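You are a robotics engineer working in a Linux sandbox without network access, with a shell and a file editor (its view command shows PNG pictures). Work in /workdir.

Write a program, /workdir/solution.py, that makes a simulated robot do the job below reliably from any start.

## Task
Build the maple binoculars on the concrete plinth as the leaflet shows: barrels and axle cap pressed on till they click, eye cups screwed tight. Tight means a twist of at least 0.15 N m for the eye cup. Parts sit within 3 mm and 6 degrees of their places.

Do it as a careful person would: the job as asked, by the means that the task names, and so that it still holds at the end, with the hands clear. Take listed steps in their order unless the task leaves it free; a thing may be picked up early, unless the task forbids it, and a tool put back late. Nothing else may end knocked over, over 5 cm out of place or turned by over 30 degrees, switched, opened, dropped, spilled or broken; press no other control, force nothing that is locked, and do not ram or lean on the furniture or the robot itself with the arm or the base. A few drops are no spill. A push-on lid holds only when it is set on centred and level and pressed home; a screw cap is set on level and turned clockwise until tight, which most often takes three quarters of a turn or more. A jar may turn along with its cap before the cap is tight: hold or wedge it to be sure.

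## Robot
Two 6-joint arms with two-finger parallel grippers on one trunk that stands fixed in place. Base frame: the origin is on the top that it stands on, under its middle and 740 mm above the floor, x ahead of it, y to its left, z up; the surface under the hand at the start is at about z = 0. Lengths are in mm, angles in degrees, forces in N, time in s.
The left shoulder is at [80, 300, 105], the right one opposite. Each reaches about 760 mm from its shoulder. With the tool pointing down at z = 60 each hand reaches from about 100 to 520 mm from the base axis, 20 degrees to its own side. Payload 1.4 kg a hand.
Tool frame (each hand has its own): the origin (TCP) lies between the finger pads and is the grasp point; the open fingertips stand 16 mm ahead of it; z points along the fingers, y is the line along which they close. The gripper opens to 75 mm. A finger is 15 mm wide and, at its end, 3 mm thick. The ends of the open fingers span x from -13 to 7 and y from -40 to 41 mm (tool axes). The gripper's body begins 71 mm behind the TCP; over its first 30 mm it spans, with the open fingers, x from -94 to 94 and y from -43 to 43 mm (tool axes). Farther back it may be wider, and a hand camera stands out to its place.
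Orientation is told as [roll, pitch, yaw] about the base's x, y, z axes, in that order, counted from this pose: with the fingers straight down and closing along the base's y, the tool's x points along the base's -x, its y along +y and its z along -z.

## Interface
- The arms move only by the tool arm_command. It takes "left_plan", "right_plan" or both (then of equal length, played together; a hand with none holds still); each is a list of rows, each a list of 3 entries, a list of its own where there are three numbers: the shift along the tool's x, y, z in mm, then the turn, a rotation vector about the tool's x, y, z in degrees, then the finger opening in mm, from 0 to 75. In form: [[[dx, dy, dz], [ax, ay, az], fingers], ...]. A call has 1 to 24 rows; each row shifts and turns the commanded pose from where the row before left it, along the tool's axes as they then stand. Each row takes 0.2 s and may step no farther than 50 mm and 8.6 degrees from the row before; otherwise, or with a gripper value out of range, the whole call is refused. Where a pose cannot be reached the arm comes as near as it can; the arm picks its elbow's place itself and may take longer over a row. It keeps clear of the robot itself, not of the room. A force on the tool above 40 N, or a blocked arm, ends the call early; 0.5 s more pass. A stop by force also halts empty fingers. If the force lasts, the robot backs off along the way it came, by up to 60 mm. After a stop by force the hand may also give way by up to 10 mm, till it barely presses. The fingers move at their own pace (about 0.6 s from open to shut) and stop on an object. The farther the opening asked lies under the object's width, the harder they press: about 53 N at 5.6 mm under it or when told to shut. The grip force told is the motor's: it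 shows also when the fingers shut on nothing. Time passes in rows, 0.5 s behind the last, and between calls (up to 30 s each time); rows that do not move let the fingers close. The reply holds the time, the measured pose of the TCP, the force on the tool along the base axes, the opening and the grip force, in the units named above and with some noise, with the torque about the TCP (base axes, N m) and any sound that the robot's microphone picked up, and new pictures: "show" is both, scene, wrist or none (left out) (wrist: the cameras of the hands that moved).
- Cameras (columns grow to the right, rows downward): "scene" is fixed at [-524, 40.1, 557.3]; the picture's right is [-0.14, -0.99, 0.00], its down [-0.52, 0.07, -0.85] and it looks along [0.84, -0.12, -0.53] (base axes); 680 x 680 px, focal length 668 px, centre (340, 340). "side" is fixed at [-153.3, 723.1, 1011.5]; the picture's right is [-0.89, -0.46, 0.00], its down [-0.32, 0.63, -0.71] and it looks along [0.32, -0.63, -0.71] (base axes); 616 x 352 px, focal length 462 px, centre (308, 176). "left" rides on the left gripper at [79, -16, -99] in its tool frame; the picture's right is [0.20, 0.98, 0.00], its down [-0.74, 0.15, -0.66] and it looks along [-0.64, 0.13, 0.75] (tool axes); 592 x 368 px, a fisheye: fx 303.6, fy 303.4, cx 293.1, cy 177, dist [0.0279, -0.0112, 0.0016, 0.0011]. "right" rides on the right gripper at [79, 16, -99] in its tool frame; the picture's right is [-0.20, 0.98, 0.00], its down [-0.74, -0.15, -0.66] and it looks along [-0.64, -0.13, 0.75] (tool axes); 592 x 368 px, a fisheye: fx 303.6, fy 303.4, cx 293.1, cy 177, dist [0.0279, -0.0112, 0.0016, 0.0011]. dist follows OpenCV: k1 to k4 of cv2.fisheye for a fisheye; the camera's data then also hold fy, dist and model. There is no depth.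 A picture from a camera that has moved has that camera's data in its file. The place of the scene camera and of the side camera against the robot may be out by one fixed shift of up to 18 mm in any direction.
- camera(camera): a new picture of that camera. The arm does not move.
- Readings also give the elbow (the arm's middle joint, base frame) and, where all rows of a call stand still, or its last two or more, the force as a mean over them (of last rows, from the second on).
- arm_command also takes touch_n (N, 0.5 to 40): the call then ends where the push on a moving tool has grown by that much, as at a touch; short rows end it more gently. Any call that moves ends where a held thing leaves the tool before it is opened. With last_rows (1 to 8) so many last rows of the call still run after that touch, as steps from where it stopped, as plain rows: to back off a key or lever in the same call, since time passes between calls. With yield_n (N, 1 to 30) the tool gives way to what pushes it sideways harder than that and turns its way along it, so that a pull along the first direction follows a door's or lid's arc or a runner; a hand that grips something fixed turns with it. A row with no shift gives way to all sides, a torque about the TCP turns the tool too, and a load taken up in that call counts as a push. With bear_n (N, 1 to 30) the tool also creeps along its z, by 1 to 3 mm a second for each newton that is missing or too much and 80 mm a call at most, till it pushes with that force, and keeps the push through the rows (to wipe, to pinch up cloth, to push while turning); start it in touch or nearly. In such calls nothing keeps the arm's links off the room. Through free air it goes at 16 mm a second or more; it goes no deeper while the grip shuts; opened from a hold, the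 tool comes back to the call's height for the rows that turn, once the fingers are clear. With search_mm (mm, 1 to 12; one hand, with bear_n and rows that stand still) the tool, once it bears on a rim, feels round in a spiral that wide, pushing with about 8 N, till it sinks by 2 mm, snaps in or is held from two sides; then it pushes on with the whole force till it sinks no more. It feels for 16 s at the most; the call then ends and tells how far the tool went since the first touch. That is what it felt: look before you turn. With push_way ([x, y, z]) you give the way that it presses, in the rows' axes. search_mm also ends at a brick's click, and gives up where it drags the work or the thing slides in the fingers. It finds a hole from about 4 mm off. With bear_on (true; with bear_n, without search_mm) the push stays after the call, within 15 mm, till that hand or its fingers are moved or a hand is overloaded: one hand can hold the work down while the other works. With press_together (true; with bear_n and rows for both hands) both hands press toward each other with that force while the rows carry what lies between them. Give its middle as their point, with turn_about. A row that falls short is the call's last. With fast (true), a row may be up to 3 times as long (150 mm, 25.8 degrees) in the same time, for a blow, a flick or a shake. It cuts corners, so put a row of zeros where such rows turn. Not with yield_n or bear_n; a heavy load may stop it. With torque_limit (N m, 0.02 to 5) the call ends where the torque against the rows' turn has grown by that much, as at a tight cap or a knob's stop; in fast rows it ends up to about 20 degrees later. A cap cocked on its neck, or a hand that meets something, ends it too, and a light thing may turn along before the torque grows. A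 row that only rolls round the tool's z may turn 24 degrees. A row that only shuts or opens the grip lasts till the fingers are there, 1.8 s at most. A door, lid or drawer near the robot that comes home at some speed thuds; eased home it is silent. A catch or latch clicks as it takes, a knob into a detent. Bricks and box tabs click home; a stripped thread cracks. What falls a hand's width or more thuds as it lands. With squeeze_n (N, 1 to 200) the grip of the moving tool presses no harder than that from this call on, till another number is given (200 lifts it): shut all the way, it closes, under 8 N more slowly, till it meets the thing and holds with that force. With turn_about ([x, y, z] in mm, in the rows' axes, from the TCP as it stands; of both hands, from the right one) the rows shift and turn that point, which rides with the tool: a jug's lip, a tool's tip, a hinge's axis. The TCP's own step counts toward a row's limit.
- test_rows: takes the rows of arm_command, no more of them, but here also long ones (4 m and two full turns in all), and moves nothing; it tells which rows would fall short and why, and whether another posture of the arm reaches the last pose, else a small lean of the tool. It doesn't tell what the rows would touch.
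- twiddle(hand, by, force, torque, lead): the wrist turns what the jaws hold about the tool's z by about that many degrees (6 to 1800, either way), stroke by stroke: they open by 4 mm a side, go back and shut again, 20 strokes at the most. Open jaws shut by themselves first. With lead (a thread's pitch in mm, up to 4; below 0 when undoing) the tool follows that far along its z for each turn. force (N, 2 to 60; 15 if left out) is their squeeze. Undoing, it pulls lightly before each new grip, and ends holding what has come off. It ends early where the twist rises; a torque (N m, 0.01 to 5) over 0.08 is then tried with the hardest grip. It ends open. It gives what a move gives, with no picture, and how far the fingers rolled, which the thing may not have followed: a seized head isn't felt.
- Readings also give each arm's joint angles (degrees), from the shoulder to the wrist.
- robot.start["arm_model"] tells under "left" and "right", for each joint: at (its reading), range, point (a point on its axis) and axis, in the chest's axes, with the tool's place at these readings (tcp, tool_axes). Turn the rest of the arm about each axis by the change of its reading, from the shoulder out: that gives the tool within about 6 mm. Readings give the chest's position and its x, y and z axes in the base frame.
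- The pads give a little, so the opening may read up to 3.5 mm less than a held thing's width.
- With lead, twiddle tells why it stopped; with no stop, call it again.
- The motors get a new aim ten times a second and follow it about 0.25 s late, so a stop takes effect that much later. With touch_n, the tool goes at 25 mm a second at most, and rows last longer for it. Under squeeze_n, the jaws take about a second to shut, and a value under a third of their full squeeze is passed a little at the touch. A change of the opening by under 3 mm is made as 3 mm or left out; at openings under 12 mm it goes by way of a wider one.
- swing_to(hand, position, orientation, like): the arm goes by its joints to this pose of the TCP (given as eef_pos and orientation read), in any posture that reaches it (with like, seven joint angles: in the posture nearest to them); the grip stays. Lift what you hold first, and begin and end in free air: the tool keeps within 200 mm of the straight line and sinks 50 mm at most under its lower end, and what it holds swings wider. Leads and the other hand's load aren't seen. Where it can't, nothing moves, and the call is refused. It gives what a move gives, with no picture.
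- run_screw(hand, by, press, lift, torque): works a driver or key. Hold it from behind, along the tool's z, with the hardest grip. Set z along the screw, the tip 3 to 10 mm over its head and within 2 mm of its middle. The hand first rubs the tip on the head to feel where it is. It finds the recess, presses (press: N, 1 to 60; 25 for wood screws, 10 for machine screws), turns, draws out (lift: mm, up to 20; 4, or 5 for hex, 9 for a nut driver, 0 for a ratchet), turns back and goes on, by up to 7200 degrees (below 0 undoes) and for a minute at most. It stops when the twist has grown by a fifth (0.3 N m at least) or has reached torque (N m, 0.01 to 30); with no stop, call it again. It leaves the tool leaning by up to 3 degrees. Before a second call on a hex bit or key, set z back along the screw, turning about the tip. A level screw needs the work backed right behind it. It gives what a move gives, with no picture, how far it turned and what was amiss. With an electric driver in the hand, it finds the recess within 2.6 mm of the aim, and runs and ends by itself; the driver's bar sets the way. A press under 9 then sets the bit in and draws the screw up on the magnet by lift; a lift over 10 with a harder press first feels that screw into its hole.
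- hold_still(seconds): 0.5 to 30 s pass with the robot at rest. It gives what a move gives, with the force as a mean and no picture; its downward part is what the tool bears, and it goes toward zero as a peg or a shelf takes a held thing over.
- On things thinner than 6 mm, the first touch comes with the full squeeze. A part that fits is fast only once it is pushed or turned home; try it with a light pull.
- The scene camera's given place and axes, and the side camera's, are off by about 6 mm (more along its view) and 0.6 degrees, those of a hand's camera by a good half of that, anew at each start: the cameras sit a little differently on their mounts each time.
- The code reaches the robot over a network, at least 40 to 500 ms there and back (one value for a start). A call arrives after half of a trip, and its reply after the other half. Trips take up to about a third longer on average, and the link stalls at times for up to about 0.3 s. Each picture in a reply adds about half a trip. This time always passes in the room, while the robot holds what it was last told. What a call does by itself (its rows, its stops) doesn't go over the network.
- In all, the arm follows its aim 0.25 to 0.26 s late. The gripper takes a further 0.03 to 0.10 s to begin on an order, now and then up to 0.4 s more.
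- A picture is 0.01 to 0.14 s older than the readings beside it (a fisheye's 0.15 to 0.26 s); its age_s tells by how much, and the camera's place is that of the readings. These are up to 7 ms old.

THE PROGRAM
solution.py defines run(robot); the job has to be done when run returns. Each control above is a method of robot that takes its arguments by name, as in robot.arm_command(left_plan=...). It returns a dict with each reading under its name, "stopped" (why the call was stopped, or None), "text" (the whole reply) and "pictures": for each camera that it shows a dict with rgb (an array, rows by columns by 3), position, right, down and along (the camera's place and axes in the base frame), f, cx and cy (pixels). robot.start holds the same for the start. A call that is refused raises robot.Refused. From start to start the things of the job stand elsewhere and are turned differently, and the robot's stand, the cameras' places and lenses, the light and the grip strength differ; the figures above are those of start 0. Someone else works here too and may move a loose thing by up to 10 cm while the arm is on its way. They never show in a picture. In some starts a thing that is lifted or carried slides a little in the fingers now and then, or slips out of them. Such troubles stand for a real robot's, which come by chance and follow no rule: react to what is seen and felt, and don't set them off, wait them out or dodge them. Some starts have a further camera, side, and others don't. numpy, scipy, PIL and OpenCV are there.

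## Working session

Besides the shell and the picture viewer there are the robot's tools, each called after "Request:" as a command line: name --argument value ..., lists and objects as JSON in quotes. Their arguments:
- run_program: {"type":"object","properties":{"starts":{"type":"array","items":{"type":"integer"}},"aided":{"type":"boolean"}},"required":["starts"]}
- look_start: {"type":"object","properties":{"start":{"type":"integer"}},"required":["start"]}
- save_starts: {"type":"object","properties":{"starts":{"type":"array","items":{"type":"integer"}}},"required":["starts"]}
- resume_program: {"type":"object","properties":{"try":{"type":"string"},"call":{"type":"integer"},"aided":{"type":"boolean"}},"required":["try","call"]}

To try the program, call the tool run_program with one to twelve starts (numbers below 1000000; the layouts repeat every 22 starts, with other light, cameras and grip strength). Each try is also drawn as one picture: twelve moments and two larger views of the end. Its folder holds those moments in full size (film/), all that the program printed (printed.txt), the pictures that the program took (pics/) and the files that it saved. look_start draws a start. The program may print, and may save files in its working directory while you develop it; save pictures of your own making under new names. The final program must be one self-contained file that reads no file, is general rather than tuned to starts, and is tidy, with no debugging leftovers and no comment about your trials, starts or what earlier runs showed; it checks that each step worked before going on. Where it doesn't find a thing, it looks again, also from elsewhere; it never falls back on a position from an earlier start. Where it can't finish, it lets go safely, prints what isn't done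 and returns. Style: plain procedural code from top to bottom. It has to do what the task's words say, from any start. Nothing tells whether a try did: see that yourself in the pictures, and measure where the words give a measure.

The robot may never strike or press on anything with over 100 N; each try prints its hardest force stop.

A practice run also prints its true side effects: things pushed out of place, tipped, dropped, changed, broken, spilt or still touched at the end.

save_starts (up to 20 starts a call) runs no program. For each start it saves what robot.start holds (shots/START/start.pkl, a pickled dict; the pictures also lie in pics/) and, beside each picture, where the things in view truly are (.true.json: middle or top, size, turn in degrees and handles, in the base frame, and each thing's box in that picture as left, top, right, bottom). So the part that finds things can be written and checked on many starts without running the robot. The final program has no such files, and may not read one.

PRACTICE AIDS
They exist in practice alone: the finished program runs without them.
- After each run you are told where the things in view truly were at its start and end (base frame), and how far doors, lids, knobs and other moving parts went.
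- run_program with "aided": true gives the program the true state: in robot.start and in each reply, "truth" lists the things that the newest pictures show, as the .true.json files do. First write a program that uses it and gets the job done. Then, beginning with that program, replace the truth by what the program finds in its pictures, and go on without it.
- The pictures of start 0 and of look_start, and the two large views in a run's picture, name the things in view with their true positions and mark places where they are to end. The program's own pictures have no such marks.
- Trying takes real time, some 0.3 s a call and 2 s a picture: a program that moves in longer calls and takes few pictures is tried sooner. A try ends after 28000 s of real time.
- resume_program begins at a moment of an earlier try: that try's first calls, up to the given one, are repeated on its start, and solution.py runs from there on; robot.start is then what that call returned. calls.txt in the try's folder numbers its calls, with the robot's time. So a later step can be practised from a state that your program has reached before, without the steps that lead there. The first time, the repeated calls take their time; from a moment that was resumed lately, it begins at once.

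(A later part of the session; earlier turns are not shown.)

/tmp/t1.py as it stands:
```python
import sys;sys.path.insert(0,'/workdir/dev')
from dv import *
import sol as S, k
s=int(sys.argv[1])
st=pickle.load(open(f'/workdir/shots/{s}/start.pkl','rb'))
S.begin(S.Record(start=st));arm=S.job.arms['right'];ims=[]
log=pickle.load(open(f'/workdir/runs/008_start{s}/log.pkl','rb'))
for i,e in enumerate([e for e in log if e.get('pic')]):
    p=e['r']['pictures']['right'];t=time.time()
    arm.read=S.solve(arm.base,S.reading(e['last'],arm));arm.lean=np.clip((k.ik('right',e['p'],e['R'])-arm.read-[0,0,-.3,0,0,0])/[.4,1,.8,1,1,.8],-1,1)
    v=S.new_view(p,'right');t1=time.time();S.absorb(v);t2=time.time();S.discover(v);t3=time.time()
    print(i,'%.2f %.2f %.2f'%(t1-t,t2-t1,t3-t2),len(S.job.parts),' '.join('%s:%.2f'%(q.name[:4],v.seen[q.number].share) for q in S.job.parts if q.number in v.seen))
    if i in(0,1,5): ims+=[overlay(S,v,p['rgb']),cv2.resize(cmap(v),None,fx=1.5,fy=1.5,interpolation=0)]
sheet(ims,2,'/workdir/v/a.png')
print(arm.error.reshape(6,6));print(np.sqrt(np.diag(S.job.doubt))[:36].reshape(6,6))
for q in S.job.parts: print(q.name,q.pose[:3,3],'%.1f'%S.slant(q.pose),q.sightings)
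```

```bash
cd /workdir; cat src/7_hand.py
```

```text
# ---------------------------------------------------------------- ways to hold a part

ALL_ROUND = np.arange(0, 360, 15)
TILTS = (-42, -36, -30, -24, -12, 0, 10, 17, 25, 35, 40, 44, 49, 55, 60)


def site(width, tips, x=0, yaws=ALL_ROUND, cost=0):
    """A place to grip an upright part: its width there, the fingertips' height, and the ways the hand may face."""
    return Record(width=width, tips=tips, x=x, yaws=yaws, cost=cost)


SITES = {
    "lens hood": [site(56, 13)],
    "lens": [site(41, 6.5)],
    "barrel": [site(15.8, 55)],
    "bridge": [site(42, 2.5, yaws=(0, 180)), site(6.6, 35, cost=4)],
    "prism housing": [site(48, 10, yaws=(0, 180)), site(6.6, 38, x=20, cost=4)],
    "yoke": [site(30.2, 2.5, x=x, yaws=(0, 180), cost=abs(x) / 8) for x in (0, -14, 14, -29, 29)],
    "focus ring": [site(26.4, 2.5)],
    "dioptre ring": [site(26.4, 2.5)],
    "axle cap": [site(16.2, 3)],
    "long eyepiece": [site(24.2, 8)],
    "short eyepiece": [site(24.2, 3)],
    "eye cup": [site(31, 8)],
}
LYING_SITES = {  # the other parts are taken by their middle
    "barrel": (0, 0, 16), "bridge": (0, 0, 42), "prism housing": (20, 0, 50), "eye cup": (0, 0, 5)}


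def lies(pose):
    return bool(slant(pose) > 45)


def on_head(pose):
    return slant(pose) > 150


def spins(form, spacing=360):
    """The turns about its own axis that leave a part looking alike."""
    return turn(2, np.arange(0, 360, form.period or spacing))


def at_rest(form, pose):
    """How a part that is let go in this pose comes to rest on the table."""
    ups = np.vstack([(rest @ spins(form, 5))[:, 2, :3] for rest in [np.eye(4)] + form.fallen]) @ pose[:3, :3].T
    up = ups[ups[:, 2].argmax()]
    return touch_down(form, nudge(pose, np.r_[0, 0, 0, unit(np.cross(up, UP)) * np.arccos(min(up[2], 1)) / DEG]))


def room_to(arm, form, tools, opening):
    """The least room between the hand and a shape, for tool poses in the shape's axes."""
    return (distance_to(form.layers, apply(tools, opened_balls(arm, opening)[:, :3])) - arm.balls[:, 3]).min(1)


def site_tools(place, yaws, tilts):
    """Tool poses, in the part's axes, with the lowest corner of the fingertips at the site's height."""
    tools = shift(place.x) @ pointing(yaws, tilts) @ inv(PINCH)
    tools[..., 2, 3] += place.tips + 6 * np.cos(tilts * DEG) + 6.3 * np.abs(np.sin(tilts * DEG))
    return tools


def grips(arm, part, pose):
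    """The ways to grip a part that rests at this pose, in groups of one width: tool poses in the part's axes."""
    if lies(pose):
        turns = ((0,), ALL_ROUND) if on_head(pose) else ((-30, -15, 0, 15, 30), (0, 180))
        rolls, yaws, tilts = grid(*turns, np.arange(-40, 63, 6)).T
        point = np.array(LYING_SITES.get(part.name, part.form.middle))
        level = inv(pose @ shift(*point)) @ shift(*apply(pose, point)) @ turn(2, heading(pose[:, 2]))
        width = -2 * side_distance(next(layer for layer in part.form.layers if layer.z1 > point[2]), point)
        tools = shift(*point) @ turn(2, rolls) @ level @ pointing(yaws, tilts) @ inv(PINCH)
        clear = (room_to(arm, part.form, tools, wide(width)) > 2) & (room_to(arm, TABLE, pose @ tools, wide(width)) > -1)
        return [Record(arm=arm, tools=tools, width=width, tilts=tilts, cost=np.where(clear, (rolls / 20) ** 2, np.inf))]
    groups = []
    for place in SITES[part.name]:
        yaws, tilts = grid(place.yaws, TILTS).T
        groups.append(Record(arm=arm, tools=site_tools(place, yaws, tilts), width=place.width, tilts=tilts,
                             cost=place.cost + ((tilts - 10) / 20) ** 2))
    return groups


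def wide(width):
    return min(width + 18, 75)


def away(tools):
    """The direction in which the hand comes and goes."""
    return unit(UP - tools[..., :3, 2])


def hand_cost(arm, tools, opening, rise=0, ignore=()):
    """How awkward it is for the hand to stand at these poses, to leave them, and to come down on them by rise.

    At the top of the rise it may lean by a few degrees.
    """
    poses = np.stack([tools] * 4)
    poses[1:, :, 2, 3] += np.array([3, 3, 3 + rise])[:, None]
    poses[2, :, :3, 3] += 20 * away(tools)
    joints = solve(true_base(arm), poses)
    margins, room = slack(arm, joints), np.zeros(len(tools))
    margin = (margins + np.array([0, 0, 4, 4])[:, None]).min(0)
    for stage in joints[1:4 if rise else 3]:
        fine = np.flatnonzero((margin > 2) & (room >= 0))
        if len(fine):
            clear = clearance(arm, stage[fine], opening, ignore, laden=False)
            room[fine] = np.where(clear < 3, -1, np.maximum(room[fine], 20 / np.maximum(clear, 3)))
    return np.where((margin > 2) & (room >= 0), room + 25 / np.maximum(margin, 2), np.inf)


def wariness(tools):
    """The extra cost of tool poses that are like those that have been tried before."""
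    return sum(8 * np.exp(-norm((tools - tool)[:, :3] * [2, 2, 2, 0.03], axis=(1, 2))) for tool in job.tried)


def holds(part, pose, ignore=()):
    """The grips by which the arms can take a part from this pose, each with its cost."""
    found = []
    for group in [group for arm in job.arms.values() for group in grips(arm, part, pose)]:
        arm, tools = group.arm, pose @ group.tools
        cost = group.cost + hand_cost(arm, tools, wide(group.width), ignore=[part, *ignore]) + wariness(tools)
        order = [i for i in np.argsort(cost) if np.isfinite(cost[i])]
        if not part.form.period and not lies(pose):
            order = list({group.tilts[i]: i for i in order[::-1]}.values())
        if order:
            found.append(Record(arm=arm, tools=group.tools[order], tilts=group.tilts[order], cost=cost[order], width=group.width))
    return found


def cheapest(options):
    return min((option for option in options if option), key=lambda option: option.cost, default=None)


def best_grip(part, ways, goals, rise=0, ignore=()):
    """Of these ways to take a part, the easiest that also takes it to one of the goals; or None."""
    options = []
    for way in ways:
        tools = (goals[:, None] @ way.tools).reshape(-1, 4, 4)
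        cost = hand_cost(way.arm, tools, way.width + 10, rise, [part, *ignore]).reshape(len(goals), -1) + way.cost
        cost += np.array([(slant(goal) / 15) ** 2 * (not lies(goal)) for goal in goals])[:, None]
        goal, tool = np.unravel_index(cost.argmin(), cost.shape)
        if np.isfinite(cost.min()):
            options.append(Record(part=part, arm=way.arm, tool=way.tools[tool], width=way.width, goal=goals[goal],
                                  cost=cost.min() + (way.arm is not job.working)))
    return cheapest(options)


# ---------------------------------------------------------------- taking and leaving

def in_hand(part):
    """A held part's pose in the tool's axes."""
    return mount(part.holder) @ part.pose


def lead_point(arm):
    """The point of the hand that matters: the held part's origin, or the pinch of the fingers."""
    return in_hand(held_by(arm)) if held_by(arm) else PINCH


def straight(arm, goal, pace=4):
    """The postures that take the hand's lead point straight to a pose."""
    return glide(arm, posture(arm), lead_point(arm), goal, pace)


def way_off(arm, joints, ignore=()):
    """Postures that lead from these joints into free air, or as far as there is room."""
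    tool = tool_pose(arm, joints)
    direction = UP if held_by(arm) else away(tool)
    path = glide(arm, joints, lead_point(arm), shift(*120 * direction) @ tool @ lead_point(arm), 10.1)
    room = clearance(arm, np.vstack([joints, path]), arm.opening, ignore, laden=False)
    free = (clearance(arm, path, arm.opening) > ROOM + 6) & (lowest(arm, path) > TALLEST_PART + 10)
    cramped = room[2:] < min(room[:2].min() - 1, 8)
    return path[:np.argmax(np.r_[free[:-1] | cramped, True]) + 1]


def way_to(arm, goal, ignore=()):
    """Postures that take the hand's lead point from free air to just short of a pose."""
    joints = solve(true_base(arm), goal @ inv(lead_point(arm)))
    if slack(arm, joints) < -8:
        raise Trouble(f"the {arm.name} arm does not reach")
    return way_off(arm, glide(arm, joints, lead_point(arm), goal, 10)[-1], ignore)[::-1]


def leave(arm):
    """Takes the hand from where it has worked into free air."""
    free_move(arm, way_off(arm, posture(arm)))


def sight(arm, part, within_mm=12, close=False):
    """Looks at a part, which has to be where it is thought to be. From close by, its edges have to show."""
    before = part.pose
    job.last_place = before[:3, 3]
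    view = look(arm, searching=True)
    if not known(part) or part.number not in view.seen and (
            close or colour_share(view, part, seen_pose(view, part), "table") > 0.15):
        forget(part)
        raise Trouble(f"the {part.name} is not where it was")
    if norm(gap(before, part.pose)[:3]) > within_mm:
        raise Trouble(f"the {part.name} has moved")


def weighing(axes, tolerances):
    """Weights for a miss, from tolerances along and about these axes."""
    return block_diag(axes[:3, :3].T, axes[:3, :3].T) / np.array(tolerances, float)[:, None]


def surround(grip):
    """Brings the open fingers round a part."""
    arm, part = grip.arm, grip.part
    tool = part.pose @ grip.tool
    drive(arm, straight(arm, shift(z=1.5) @ tool @ PINCH))
    leeway = np.interp((tool @ PINCH)[2, 3], [11, 15], [1, 1.8])  # in height, which is less close to the table
    if settle(arm, PINCH, tool @ PINCH, weighing(turn(2, heading(tool[:, 1])), [1.5, 1.2, leeway, 1.5, 1.2, 2])) > 4:
        raise Trouble(f"the hand does not get round the {part.name}")


def pick(grip):
    """Grips a part, measures how it sits in the hand, and lifts it."""
    arm, part = grip.arm, grip.part
    job.last_grip, part.taken_from = part.pose @ grip.tool, part.pose
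    take_over(arm)
    arm.opening = wide(grip.width)
    travel(arm, way_to(arm, part.pose @ grip.tool @ PINCH, [part])[0])
    sight(arm, part)
    free_move(arm, way_to(arm, part.pose @ grip.tool @ PINCH, [part]))
    sight(arm, part, close=True)
    surround(grip)
    set_fingers(arm, 0)
    if not grip.width - 5 < arm.width < grip.width + 2:
        add_doubt(part, [5, 5, 0, 0, 0, 10])
        set_fingers(arm, wide(grip.width))
        raise Trouble(f"the grip on the {part.name} has failed")
    arm.opening = max(grip.width - 10, 0)
    tool = tool_pose(arm)
    part.pose = shift(*tool[:2, 1] * (tool[:3, 1] @ (tool - part.pose @ grip.tool)[:3, 3])) @ part.pose
    add_doubt(part, [1, 1, 0.1, 0.7, 0.7, 3])
    view = look(arm)
    by_state = seen_by_state(view, part)
    doubt = by_state @ job.doubt @ by_state.T
    part.pose, part.holder, part.width, part.planned = seen_pose(view, part), arm, arm.width, grip.goal @ grip.tool
    set_doubt(part.slot, np.zeros(6))
    job.doubt[part.slot, part.slot] = doubt
    leave(arm)


def feel_hold(arm):
    """Makes sure that the part is still in the hand."""
    part = held_by(arm)
    if arm.width < part.width - 3:
        lose(part, world_pose(part)[:3, 3])
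        raise Trouble(f"the {part.name} has slipped out")


def check_hold(arm):
    feel_hold(arm)
    return look(arm)


def let_go(arm, pose, spreads):
    """Opens the hand. The part is expected to come to rest at this pose."""
    feel_hold(arm)
    part = held_by(arm)
    part.pose, part.holder = pose, None
    reset_doubt(part, spreads)
    set_fingers(arm, part.width + 12)


def put_down(arm):
    """Sets the held part on the table as planned. A part that leans a little rights itself."""
    part = held_by(arm)

    def lowered():
        return touch_down(part.form, part.planned @ in_hand(part))

    travel(arm, way_to(arm, lowered())[0])
    check_hold(arm)
    free_move(arm, way_to(arm, lowered()))
    check_hold(arm)
    for _ in range(3):
        height = apply(world_pose(part), part.form.skin)[:, 2].min()
        if height > 0.7:
            drive(arm, straight(arm, shift(z=-height - 2) @ world_pose(part)))
    rest = at_rest(part.form, world_pose(part))
    scatter = 3 + abs(slant(world_pose(part)) - slant(rest)) / 3
    let_go(arm, rest, [scatter, scatter, 0.15, 0.15, 0.15, scatter])
    leave(arm)
    sight(arm, part, 30)
```

```bash
cd /workdir; sed -n 345,410p runs/047_start90/log.txt | cut -c1-220; ls runs/047_start90/st | sed -n 1,200p | tr '\n' ' '; cat src/6_survey.py
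```

```text
[460]   look r 18  pli0:97 bar10:92 hoo13:80 bar8:93 bri9:80
[463]   look r 18  pli0:98 hoo13:78 bar8:99 hou11:91 bri9:86
[469]   settle 5 steps [ 0.08  1.26 -1.78  0.17 -0.07  0.27] -> [-0.55  0.55 -1.54 -0.08  0.1   0.05] 1.0
[471]   look r 18  pli0:98 hoo13:69 bar8:85 hou11:93
   !! #473 stopped in row 13 (right hand): the held thing left the tool; the commanded pose is now the measured one heard: thud | stopped in row 13 (right hand): the held thing left the tool; the commanded pose is now th
[473] PRINT Trying again: the right arm was stopped on its way.
   !! #474  heard: thud
[475] PRINT Trying again: the prism housing has slipped out.
[476] search ['prism housing']
[478]  look r 17  pli0:99 bar10:79 hoo13:62 bar8:93 bri9:92
[480]  look r 17  pli0:93 hou1:98 bar10:97 bri9:85
[484]  look r 17  pli0:91 bar10:96 bar8:90 bri9:98
[487]  look r 17  pli0:93 hou1:93 bar10:96
[490]  look r 17  
[496]  look l 17  
[501]  look r 17  
[504]  look r 17  pli0:94 hou1:97 bar10:96
[510]  look l 17  pli0:96 bar10:93 hoo13:71 bar8:89 bri9:88
   !! #513  the left forearm leant on something, up to 19 N
[514]  look l 17  
   !! #515  the left forearm leant on something, up to 11 N
[515]  anchor moved [ 0.77 -0.05  0.1  -0.1   0.05  0.04] strain [ 3.57  0.79  0.04 -1.59 -4.15  0.32] -> [-0.61 -0.26  0.06 -0.1  -0.07 -0.13]
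[518]  look l 17  pli0:97
   !! #519  the left forearm leant on something, up to 9 N
   !! #520  the left forearm leant on something, up to 9 N
[521]  look l 17  pli0:97
   !! #522  the left forearm leant on something, up to 7 N
[527]  look r 17  
[531]  look r 17  
[534]  look r 17  
[537]  look r 17  
[541]  look l 17  
[545]  look l 17  pli0:93
[546]  anchor moved [ 0.12  0.03 -0.    0.02 -0.01 -0.35] strain [ 0.02  0.62 -0.21  0.15 -0.09 -0.82] -> [ 0.24 -0.04 -0.19 -0.11  0.04  0.65]
[549]  look l 17  
[552]  look l 17  
[554]  look l 17  
[556]  look l 17  
[560]  look l 17  pli0:97 hoo13:71 bar8:90
[563]  look l 17  
[569]  look r 17  
[569] carry_out === 8 prism housing cpu 56 real 1065
[569] PRINT Trying again: the prism housing is not to be found.
[571] search ['prism housing']
[573]  look r 17  pli0:95 bar10:96 hoo13:73 bar8:95 bri9:95
[575]  look r 17  pli0:93 hou1:96 bar10:97 bri9:83
[579]  look r 17  pli0:100 hou1:94 bar10:91 bri9:83
[582]  look r 17  pli0:87 hou1:87 bar10:96 bar8:91 bri9:90
[585]  look r 17  
[589]  look l 17  
[592]  look l 17  pli0:98
[595]  look l 17  pli0:96
[598]  look l 17  pli0:96 hoo13:80 bar8:92
[603]  look r 17  pli0:98 hou1:98 bar10:97
   !! #607  the left forearm leant on something, up to 32 N | hardest press of base, trunk or arm so far: 32 N
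[608]  look l 17  
   !! #609  the left forearm leant on something, up to 21 N | hardest press of base, trunk or arm so far: 32 N
   !! #610  hardest press of base, trunk or arm so far: 32 N
[611]  look l 17  pli0:95 bar10:99
   !! #612  hardest press of base, trunk or arm so far: 32 N
   !! #613  hardest press of base, trunk or arm so far: 32 N
   !! #614  the left forearm leant on something, up to 9 N | hardest press of base, trunk or arm so far: 32 N
[615]  look l 17  pli0:100
   !! #616  the left forearm leant on something, up to 7 N | hardest press of base, trunk or arm so far: 32 N
   !! #617  hardest press of base, trunk or arm so far: 32 N
   !! #618  hardest press of base, trunk or arm so far: 32 N
0044_move_nearer.pkl 0044_pick.pkl 0067_move_nearer.pkl 0067_push_along.pkl 0081_move_nearer.pkl 0081_pick.pkl 0101_move_nearer.pkl 0101_pick.pkl 0125_move_nearer.pkl 0125_pick.pkl 0149_move_nearer.pkl 0149_push_along.pkl 0163_carry_out.pkl 0163_pick.pkl 0175_put_on.pkl 0182_engage.pkl 0190_carry_out.pkl 0190_pick.pkl 0206_put_on.pkl 0212_engage.pkl 0223_carry_out.pkl 0223_pick.pkl 0234_put_on.pkl 0241_engage.pkl 0249_carry_out.pkl 0249_pick.pkl 0270_carry_out.pkl 0270_pick.pkl 0280_put_on.pkl 0287_engage.pkl 0300_carry_out.pkl 0300_pick.pkl 0311_put_on.pkl 0317_engage.pkl 0333_carry_out.pkl 0333_pick.pkl 0345_put_on.pkl 0352_engage.pkl 0372_carry_out.pkl 0372_pick.pkl 0388_carry_out.pkl 0388_pick.pkl 0400_put_on.pkl 0407_engage.pkl 0424_carry_out.pkl 0424_pick.pkl 0436_put_on.pkl 0444_engage.pkl 0457_carry_out.pkl 0457_pick.pkl 0569_carry_out.pkl 0656_carry_out.pkl 0744_carry_out.pkl 0835_carry_out.pkl 0928_carry_out.pkl 1023_carry_out.pkl 1023_end.pkl 

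# ---------------------------------------------------------------- the table

CELL = 8
CELL_AXES = np.arange(-300, 1100, CELL), np.arange(-1000, 900, CELL)
CELLS = grid(*CELL_AXES, [0])
MAP_SHAPE = tuple(len(axis) for axis in CELL_AXES)


def cell_colours(view, z=0):
    """The colour that each cell of the table shows at the height z (-1 if it is not in view), and its pixel."""
    pixels = project(view, apply(inv(view.pose), CELLS + z * UP))
    open_to = within(view, pixels, 2) & (sample(view.hand, pixels) == 0)
    return np.where(open_to, sample(view.colours, pixels).astype(int), -1), pixels


def bare_cells(view):
    colours, pixels = cell_colours(view)
    plain = cv2.erode((view.colours == COLOUR_INDEX["table"]).astype(np.uint8), np.ones((3, 3)))
    return (colours >= 0) & (sample(plain, pixels) > 0) & (norm(CELLS - view.pose[:3, 3], axis=1) < 4 * view.pose[2, 3])


def map_table(views):
    """Outlines the table top. Its sides that face away from the robot count as walls."""
    bare = np.any([bare_cells(view) for view in views], 0).reshape(MAP_SHAPE).astype(np.uint8)
    _, labels, sizes, _ = cv2.connectedComponentsWithStats(cv2.morphologyEx(bare, cv2.MORPH_OPEN, np.ones((4, 4))))
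    cells = CELLS[((labels > 0) & (sizes[labels, 4] > 0.1 * sizes[1:, 4].max())).ravel(), :2]
    sides = ConvexHull(cells).equations
    job.inland = -(CELLS[:, :2] @ sides[:, :2].T + sides[:, 2]).max(1)
    job.walls = sides[sides[:, 0] > -0.3] * [1, 1, -1] - [0, 0, 5]


def board_pose(x, y, yaw):
    return shift(x, y) @ turn(2, yaw) @ turn(1, BOARD_LEAN)


def find_leaflet(views):
    """Places the leaflet's board where the pictures show white on it and bare table round its foot."""
    def evidence(z):
        white, bare = np.zeros((2, len(CELLS)), np.float32)
        for view in views:
            colours, pixels = cell_colours(view, z)
            bright = np.log(sample(view.tone[..., 1], pixels)) > view.light + 0.25
            white += (colours > 0) & (colours <= COLOUR_INDEX["concrete"]) & bright
            bare += colours == COLOUR_INDEX["table"]
        return (np.minimum(white, 3) / 3 - 3 * np.minimum(bare, 2) / 2).reshape(MAP_SHAPE), np.minimum(bare, 1).reshape(MAP_SHAPE)

    across = np.linspace(-0.48, 0.48, 13) * BOARD_WIDTH
    probes = [(evidence(z)[0], grid([z * np.tan(BOARD_LEAN * DEG) + 4], across)) for z in (10, 60, 120, 190, 250)]
    around = np.vstack([grid([-8, -24], across), grid([10, 40], np.array([-1, 1]) * (BOARD_WIDTH / 2 + 12))])
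    probes.append((evidence(0)[1], around))
    best = (-np.inf, None)
    for yaw in np.arange(-80, 80, 1.5):
        score = np.zeros(MAP_SHAPE, np.float32)
        for image, points in probes:
            for step in np.round(points @ turn(2, yaw)[:2, :2].T / CELL).astype(int):
                score += np.roll(image, -step, (0, 1))
        score = np.where(job.inland > 0, score.ravel(), -np.inf)
        if score.max() > best[0]:
            best = (score.max(), (*CELLS[score.argmax(), :2], yaw))
    x, y, yaw = best[1]
    job.leaflet = [fixture(BOARD, board_pose(x, y, yaw)), fixture(STAND, shift(x, y) @ turn(2, yaw))]


def free_room(ignore=None):
    """How far each cell of the table top lies from its edge and from all that stands on it."""
    room, top = job.inland.copy(), job.inland > 0
    for thing in job.parts + job.fixtures + job.leaflet:
        if not thing.holder and thing is not ignore:
            for z in (5, 25):
                room[top] = np.minimum(room[top], distance_to(thing.form.layers, apply(inv(thing.pose), CELLS[top] + z * UP)))
    return room


def label_sign(views):
    """How plainly the pictures show the red label on the plinth's -y side (above 0) or on its +y side."""
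    plinth, total = named("plinth")[0], 0
    for view, side in itertools.product(views, (-1, 1)):
        place_camera(view)
        pose, redness = seen_pose(view, plinth), []
        for along in (np.arange(-18, 19, 4), np.r_[-70:-39:6, 40:71:6]):
            points = grid(along, [side * 45.4], (13, 16, 19))
            pixels = project(view, apply(pose, points[in_sight(view, plinth, pose, points)]))
            if len(pixels) > 12:
                tone = sample(view.tone, pixels)
                redness.append(np.percentile(np.log(tone[:, 0] / tone[:, 1]), 60))
        eye = inv(pose)[:3, 3]
        if len(redness) == 2 and side * unit(eye)[1] > 0.3:
            total -= side * np.clip((redness[0] - redness[1] - 0.1) / 0.1, -1, 2) * min(1, 300 / norm(eye))
    return total


# ---------------------------------------------------------------- looking round

def outlook(arm, azimuth, radius, z, tilt, aside=0, roll=0):
    """Postures with the hand at a place round the arm's base. Angles count towards the robot's middle."""
    inward = -np.sign(arm.base[1, 3])
    hand = turn(1, -np.asarray(tilt)) @ DOWN @ turn(0, inward * np.asarray(aside)) @ turn(2, inward * np.asarray(roll))
    hand[..., 0, 3], hand[..., 2, 3] = radius, z
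    return solve(np.eye(4), turn(2, inward * np.asarray(azimuth)) @ hand)


def park(arm):
    """Draws the arm back over its own base."""
    rests = outlook(arm, np.array([0, 20, -20, -40]), 150, 165, 5)
    arm.rest = rests[np.argmax(np.minimum(clearance(arm, rests, 75), 20))]
    if np.abs(arm.rest - posture(arm)).max() > 3:
        travel(arm, arm.rest)


def draw_back(arm):
    """The first move, when nothing is known of the room: straight back towards the base."""
    arm.rest = np.r_[posture(arm)[0], outlook(arm, 0, 150, 165, 5)[1:]]
    free_move(arm, between(posture(arm), arm.rest))


def look_round(arm):
    """Pictures from close to the arm's base, turned every way so that its errors show. A wall may stand on its outer side."""
    views = []
    for place in ((40, 190, 190, 20, 10, 15), (80, 200, 200, 25, -10, 10), (35, 215, 230, 35, 15, 40),
                  (20, 165, 170, 10, -15, -30), (-5, 210, 220, 30, 0, -20), (0, 170, 170, 10, 15, 55)):
        goal = outlook(arm, *place)
        if slack(arm, goal) > 2 and clearance(arm, goal[None], 75)[0] > 5:
            travel(arm, goal)
            views.append(look(arm, searching=True))
    park(arm)
    return views


def study(views):
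    """Makes a new map of the parts from these pictures. Gives the length of the edges that agree with it."""
    for part in list(job.parts):
        forget(part)
    for view in views + views:
        read_view(view)
    return sum(fit.length for view in views for fit in view.seen.values())


def calibrate(arm, views):
    """Learns an arm's errors on a map of its own. The first picture sways the outcome, so several are tried."""
    outcomes = []
    for first in range(3):
        arm.error = ERROR_MEAN.copy()
        set_doubt(arm.slot, ERROR_SPREAD)
        outcomes.append((study(views[first:] + views[:first]), arm.error, job.doubt[arm.slot, arm.slot].copy()))
    for part in list(job.parts):
        forget(part)
    _, arm.error, doubt = max(outcomes, key=lambda outcome: outcome[0])
    job.doubt[arm.slot, arm.slot] = 3 * doubt


def survey():
    """Learns each arm's errors, then makes one map from all the pictures."""
    views = []
    for arm in job.arms.values():
        draw_back(arm)
    for arm in job.arms.values():
        own = look_round(arm)
        calibrate(arm, own)
        views += own
    study(views)
    fixed = [new_view(picture, name) for name, picture in job.robot.start["pictures"].items() if name not in job.arms]
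    map_table(views + fixed)
    find_leaflet(views)
    job.surveyed = True
    search(views + fixed)
    if "plinth" in lacking():
        raise Trouble("the plinth is not to be found")
    face_label(views)


def face_label(views):
    """Turns the plinth's axes so that the label is on its -y side, with more pictures if need be."""
    plinth = named("plinth")[0]
    for x, y in ((0, 90), (0, -90), (60, 60), (-60, -60), (60, -60), (-60, 60)):
        if abs(label_sign(views)) > 1.5:
            break
        views = views + look_over(np.exp(-norm(CELLS - apply(plinth.pose, np.array([x, y, 0])), axis=1) / 15))
    if abs(label_sign(views)) < 0.5:
        raise Trouble("the plinth's label is not to be seen")
    plinth.pose = plinth.pose @ turn(2, 0 if label_sign(views) > 0 else 180)


def best_outlooks(weights, views):
    """Arms and free postures, away from these views, from which a picture shows most of the weighted cells well."""
    chosen = job.random.choice(len(CELLS), 200, p=weights / weights.sum())
    found = []
    for arm in job.arms.values():
        places = grid(np.arange(-75, 110, 15), np.arange(130, 660, 55), (125, 170, 230), (-15, 5, 25, 45), (0,), (-45, 0, 45))
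        goals = outlook(arm, *places.T)
        goals = goals[slack(arm, goals) > 4]
        tools = tool_pose(arm, goals)
        gain = well_seen(arm.view, apply(inv(tools @ mount(arm)), CELLS[chosen])).sum(1)
        gain *= tools[:, 1, 3] * np.sign(arm.base[1, 3]) > -60
        for view in views:
            gain *= 1 - 0.7 * np.exp(-(norm((tools @ mount(arm) - view.pose)[:, :3, 3], axis=1) / 60) ** 2)
        gain /= 1 + np.abs((goals - posture(arm)) / STRIDE).max(1) / 60 + 0.5 * (arm is not job.working)
        order = np.argsort(-gain)[:400]
        order = order[(clearance(arm, goals[order], 75) > 25) & (lowest(arm, goals[order]) > TALLEST_PART + 15)][:4]
        found += [(gain[i], arm, goals[i]) for i in order]
    return [entry[1:] for entry in sorted(found, key=lambda entry: -entry[0])]


def look_over(weights, views=()):
    """Takes a new picture of the weighted cells. Gives a list of that view, or an empty one if no arm gets there."""
    for arm, goal in best_outlooks(weights, views):
        try:
            take_over(arm)
            arm.opening = 75.0
            travel(arm, goal)
        except Trouble:
            continue
        return [look(arm, searching=True)]
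    return []


def well_seen(view, seen):
    """How good a picture gives of points in the camera's axes, from 0 to 1."""
    pixels = project(view, seen)
    open_to = within(view, pixels, 25) & (sample(cv2.dilate(view.hand, np.ones((31, 31))), pixels) == 0)
    return open_to * np.clip((400 - norm(seen, axis=-1)) / 150, 0, 1)


def hints(view):
    """How strongly each cell is suggested by a patch of about the size and colour of a lacking part."""
    strength = np.zeros(len(CELLS))
    for patch in patches(view, lacking())[0]:
        spot = on_level(view, patch.pixel, 8)
        size = np.sqrt(patch.area / np.pi) * norm(spot - view.pose[:3, 3]) / view.focal[0]
        if any(SHAPES[name].colour == patch.colour and 0.35 < size / SHAPES[name].size < 1.3 for name in lacking()):
            strength += np.exp(-(norm(CELLS - spot, axis=1) / 25) ** 2)
    return strength


def search(views, near=None, tries=25):
    """Looks where the pictures hint at a part or have not shown bare table, till no part is lacking."""
    interest = np.ones(len(CELLS)) if near is None else 0.01 + np.exp(-(norm(CELLS[:, :2] - near[:2], axis=1) / 120) ** 2)
    interest *= np.min([norm(CELLS - arm.base[:3, 3], axis=1) for arm in job.arms.values()], 0) < 760
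    hinted = [(view, hints(view)) for view in views if lacking()]
    for view in views:
        interest *= np.where(bare_cells(view), 0.05 if view.arm else 0.3, 1)
    for _ in range(tries):
        if not lacking():
            return
        weights = (interest + 30 * sum(strength for _, strength in hinted)) * (free_room() > 15)
        sought = lacking()
        for view in look_over(weights, [old for old, _ in hinted]):
            left = np.where(bare_cells(view), 0.03, 1 - 0.7 * well_seen(view, apply(inv(view.pose), CELLS)))
            interest *= left
            hinted = [(old, strength * left * (lacking() == sought or hints(old) > 0.01)) for old, strength in hinted]
            hinted.append((view, 0.3 * left * hints(view)))


def take_over(arm):
    """Gets the other arm out of the way of this one."""
    if job.working is not arm:
        park(other_arm(arm))
    job.working = arm
```

```bash
cd /workdir; cat /tmp/off.py; cat /tmp/q1.py; cat dev/t1.py; ls dev; sed -n 1,154p src/2_arm.py
```

```text
import numpy as np,cv2;import sys,os,time;sys.path.insert(0,'/workdir/dev');os.makedirs('/tmp/w',exist_ok=True);os.chdir('/tmp/w')
import sol as S,hooks,types
H=hooks.install(vars(S),types.SimpleNamespace(start={},Refused=KeyError));hooks.out=print;H.out=print
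import sys;sys.path.insert(0,'/workdir/dev')
from dv import *
run,a,b,arm=sys.argv[1],int(sys.argv[2]),int(sys.argv[3]),sys.argv[4];names=sys.argv[5:]
for n,name,kw,r in log(run):
    if a<=n<=b:
        print(n,name[:6],*[r.get(arm+k) for k in('_eef_pos','_orientation','_force','_gripper_width')],r.get('heard') or '',*[(t['centre'],t.get('tilt')) for t in r.get('truth') or [] if t['name'] in names])
_run=run
def run(robot):
    import sys,time;sys.path.insert(0,'/workdir/dev');import hooks
    H=hooks.install(globals(),robot)
    try: _run(H.P)
    except hooks.Budget as e: print(e)
    except Exception: hooks.out(hooks.traceback.format_exc());print(hooks.traceback.format_exc()[-160:])
    H.snap('end');H.finish()
__pycache__
aims.py
ba.py
ba0.pkl
ba1.pkl
ba2.py
ba3.py
ba4.pkl
ba4.py
ba5.py
cu.py
dims0.5.pkl
dims1.pkl
dims_chamfer.pkl
dims_fillet.pkl
dv.py
ed.py
em.py
em2.py
em3.py
final_A.py
fit0.py
gr.py
gr2.py
gr3.py
hooks.py
jt.py
k.py
lagdata.py
lay.py
off.py
ov.py
pecks.py
plot.py
replay.py
resume.txt
sheet.py
sol.py
sv.py
sv1.py
t1.py
t10.py
t11.py
t2.py
t3.py
t4.py
t5.py
t6.py
t7.py
t8.py
t9.py
t_body.py
t_collect.py
t_survey.py
zm.py
zoom.py


# ---------------------------------------------------------------- the arms

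JOINT_AXES = (2, 1, 1, 1, 0, 2)
LINKS = [shift(), shift(20, 0, 105.1), shift(0, 0, 264), shift(-60, 0, 245.05), shift(0, 0, 74), shift()]
TOOL = shift(44, 0, 166.3)
DOWN = turn(1, 180)
LOWEST = np.array([-148, -88, 26, -88, -88, -118])  # a straighter elbow than this cannot be steered
HIGHEST = np.array([148, 118, 175, 88, 88, 118])

STIFFNESS = np.array([1.4, 1.4, 1.4, 0.175, 0.175, 0.175])  # N m for each degree that a joint trails its command
GIVE = np.array([0.35, 0.05, 0.04, 0.07, 0.11, 0.1])  # and how far the link then trails its reading

# What lies between an arm's readings and its true pose: where its base stands, the joints' zeros,
# their sag under load, a rest that is new in each picture, and how the camera sits on its mount.
ERRORS = 30
BASE, ZERO, FLEX, JITTER, MOUNT = (slice(i, i + 6) for i in range(0, ERRORS, 6))
ERROR_MEAN = np.r_[np.zeros(12), 0, 0.05, 0, 0.57, 1.0, 0, np.zeros(12)]
ERROR_SPREAD = np.array([6, 6, 6, 0.5, 0.5, 0.01,
                         1, 1, 1.5, 2.5, 2.5, 2.5,
                         0.01, 0.06, 0.1, 0.3, 0.5, 0.01,
                         0.06, 0.04, 0.05, 0.1, 0.1, 0.1,
                         2, 2, 2, 0.35, 0.35, 0.35])


def chain(base, joints):
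    """The poses of the six links and of the tool, for one posture or an array of them."""
    poses = []
    for j, (link, axis) in enumerate(zip(LINKS, JOINT_AXES)):
        base = base @ link @ turn(axis, joints[..., j])
        poses.append(base)
    return np.stack(poses + [base @ TOOL], -3)


def solve(base, tool):
    """The joint angles for a tool pose, or for an array of them; NaN where the arm is too short."""
    wrist = inv(base) @ tool @ inv(TOOL)
    x, y, z = (wrist[..., i, 3] for i in range(3))
    swivel = np.arctan2(y, x) / DEG
    hand = turn(2, -swivel) @ wrist
    pitch = np.arctan2(hand[..., 0, 2], hand[..., 2, 2]) % (2 * np.pi)
    out = np.hypot(x, y) - 20 - 74 * np.sin(pitch)
    up = z - 105.1 - 74 * np.cos(pitch)
    upper, fore = 264, np.hypot(60, 245.05)
    cosine = (out ** 2 + up ** 2 - upper ** 2 - fore ** 2) / (2 * upper * fore)
    bend = np.arccos(np.where(np.abs(cosine) <= 1, cosine, np.nan))
    shoulder = np.arctan2(out, up) - np.arctan2(fore * np.sin(bend), upper + fore * cosine)
    elbow = bend + np.arctan2(60, 245.05)
    return np.stack([swivel * DEG, shoulder, elbow, pitch - shoulder - elbow,
                     np.arcsin(-np.clip(hand[..., 1, 2], -1, 1)),
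                     np.arctan2(hand[..., 1, 0], hand[..., 1, 1])], -1) / DEG


def joint_axes(poses):
    return np.stack([poses[..., j, :3, axis] for j, axis in enumerate(JOINT_AXES)], -2)


def jacobian(poses, point):
    """How a point on the hand shifts and turns for a degree of each joint."""
    axes = joint_axes(poses)
    return np.vstack([np.cross(axes, point - poses[:6, :3, 3]).T * DEG, axes.T])


def loads(joints):
    """The torque of the arm's weight on each joint, in N m."""
    poses = chain(np.eye(4), joints)
    at = poses[..., :6, :3, 3]
    hand = (poses[..., 5, :, :] @ [8, 0, 70, 1])[..., None, :3]
    centres = np.concatenate([(at[..., :4, :] + at[..., 1:5, :]) / 2, at[..., 4:5, :], hand], -2)
    weights = 9.81 * np.array([0, 1.2, 1.0, 0.4, 0.4, 0.6])[:, None]
    carried = np.triu(np.ones((6, 6)))
    moments = carried @ (centres * weights) - at * (carried @ weights)
    return (np.cross(moments, -UP) * joint_axes(poses)).sum(-1) / 1000


def true_base(arm):
    return nudge(arm.base, arm.error[BASE])


def joint_error(arm, read):
    return arm.error[ZERO] + arm.error[FLEX] * loads(read) + arm.error[JITTER]


def posture(arm):
    """The joint angles as they truly stand."""
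    return arm.read + joint_error(arm, arm.read)


def tool_pose(arm, joints=None):
    return chain(true_base(arm), posture(arm) if joints is None else joints)[..., 6, :, :]


def mount(arm):
    return nudge(arm.mount, arm.error[MOUNT])


def slack(arm, joints):
    """How far the postures are from the nearest joint limit."""
    read = joints - arm.error[ZERO]
    return np.nan_to_num(np.minimum(read - LOWEST, HIGHEST - read).min(-1), nan=-99)


def pointing(yaw, tilt):
    """The tool with level closing line, its fingers leaning by tilt towards the heading yaw."""
    return turn(2, yaw) @ turn(1, -np.asarray(tilt)) @ DOWN


# ---------------------------------------------------------------- the shape of the hand

# Cuts through a finger: z, x of its back, and its inner and outer face counted from the half opening.
FINGER = np.array([(16, -5.5, 0, 2.7), (-10.8, -29, 1.2, 7.6), (-33, -48, 2.1, 16.7), (-58, -80, 3, 27)])
FINGER_FRONT = 7
PINCH = shift(0.7, 0, 10)  # the point between the pads that is put on a part's axis


def convex(corners):
    return Record(corners=corners, faces=np.unique(ConvexHull(corners).equations.round(4), axis=0))


def finger_piece(cuts, side):
    return convex(np.vstack([grid([back, FINGER_FRONT], [side * inner, side * outer], [z])
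                             for z, back, inner, outer in cuts]))


FINGER_PIECES = [(side, finger_piece(cuts, side)) for side in (-1, 1) for cuts in (FINGER[:2], FINGER[1:])]
HAND_PIECES = FINGER_PIECES + [(0, convex(grid([-10, 14], [-66, 66], [-100, -58])))]


def balls_along(start, end, radius, side=0, spacing=None):
    """Rows of x, y, z, radius, and the share of the half opening by which they move along y."""
    count = int(np.ceil(norm(np.subtract(end, start)) / (spacing or radius))) + 1
    return np.c_[np.linspace(start, end, count), np.tile([radius, side], (count, 1))]


def finger_balls(side):
    rows = []
    for z in (14.6, 11, 6, 0, -7, -15, -25, -36, -48, -58):
        back, inner, outer = (np.interp(-z, -FINGER[:, 0], FINGER[:, i]) for i in (1, 2, 3))
        radius, y = (outer - inner) / 2, side * (outer + inner) / 2
        rows.append(balls_along((back + radius, y, z), (FINGER_FRONT - radius, y, z), radius, side, 2 * radius + 1.5))
    return np.vstack(rows)


def hand_balls(camera):
    body = [balls_along((-72, y, -80), (-8, y, -80), 24, side=y / 41, spacing=32) for y in (-22, -7, 7, 22)]
    return np.vstack([finger_balls(-1), finger_balls(1)] + body + [
        balls_along((-44, 0, -120), (-44, 0, -166), 42), balls_along(camera, camera, 22),
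        balls_along((0, camera[1], -130), (60, camera[1], -112), 14, spacing=20)])


LINK_BALLS = {1: balls_along((0, 0, 70), (0, 0, 230), 40),
              2: np.vstack([balls_along((0, 0, 0), (-55, 0, 25), 60), balls_along((-60, 0, 65), (-60, 0, 245), 40)]),
              3: np.vstack([balls_along((0, 0, 37), (0, 0, 74), 40), balls_along((-35, 0, 74), (-60, 0, 74), 38)])}
```

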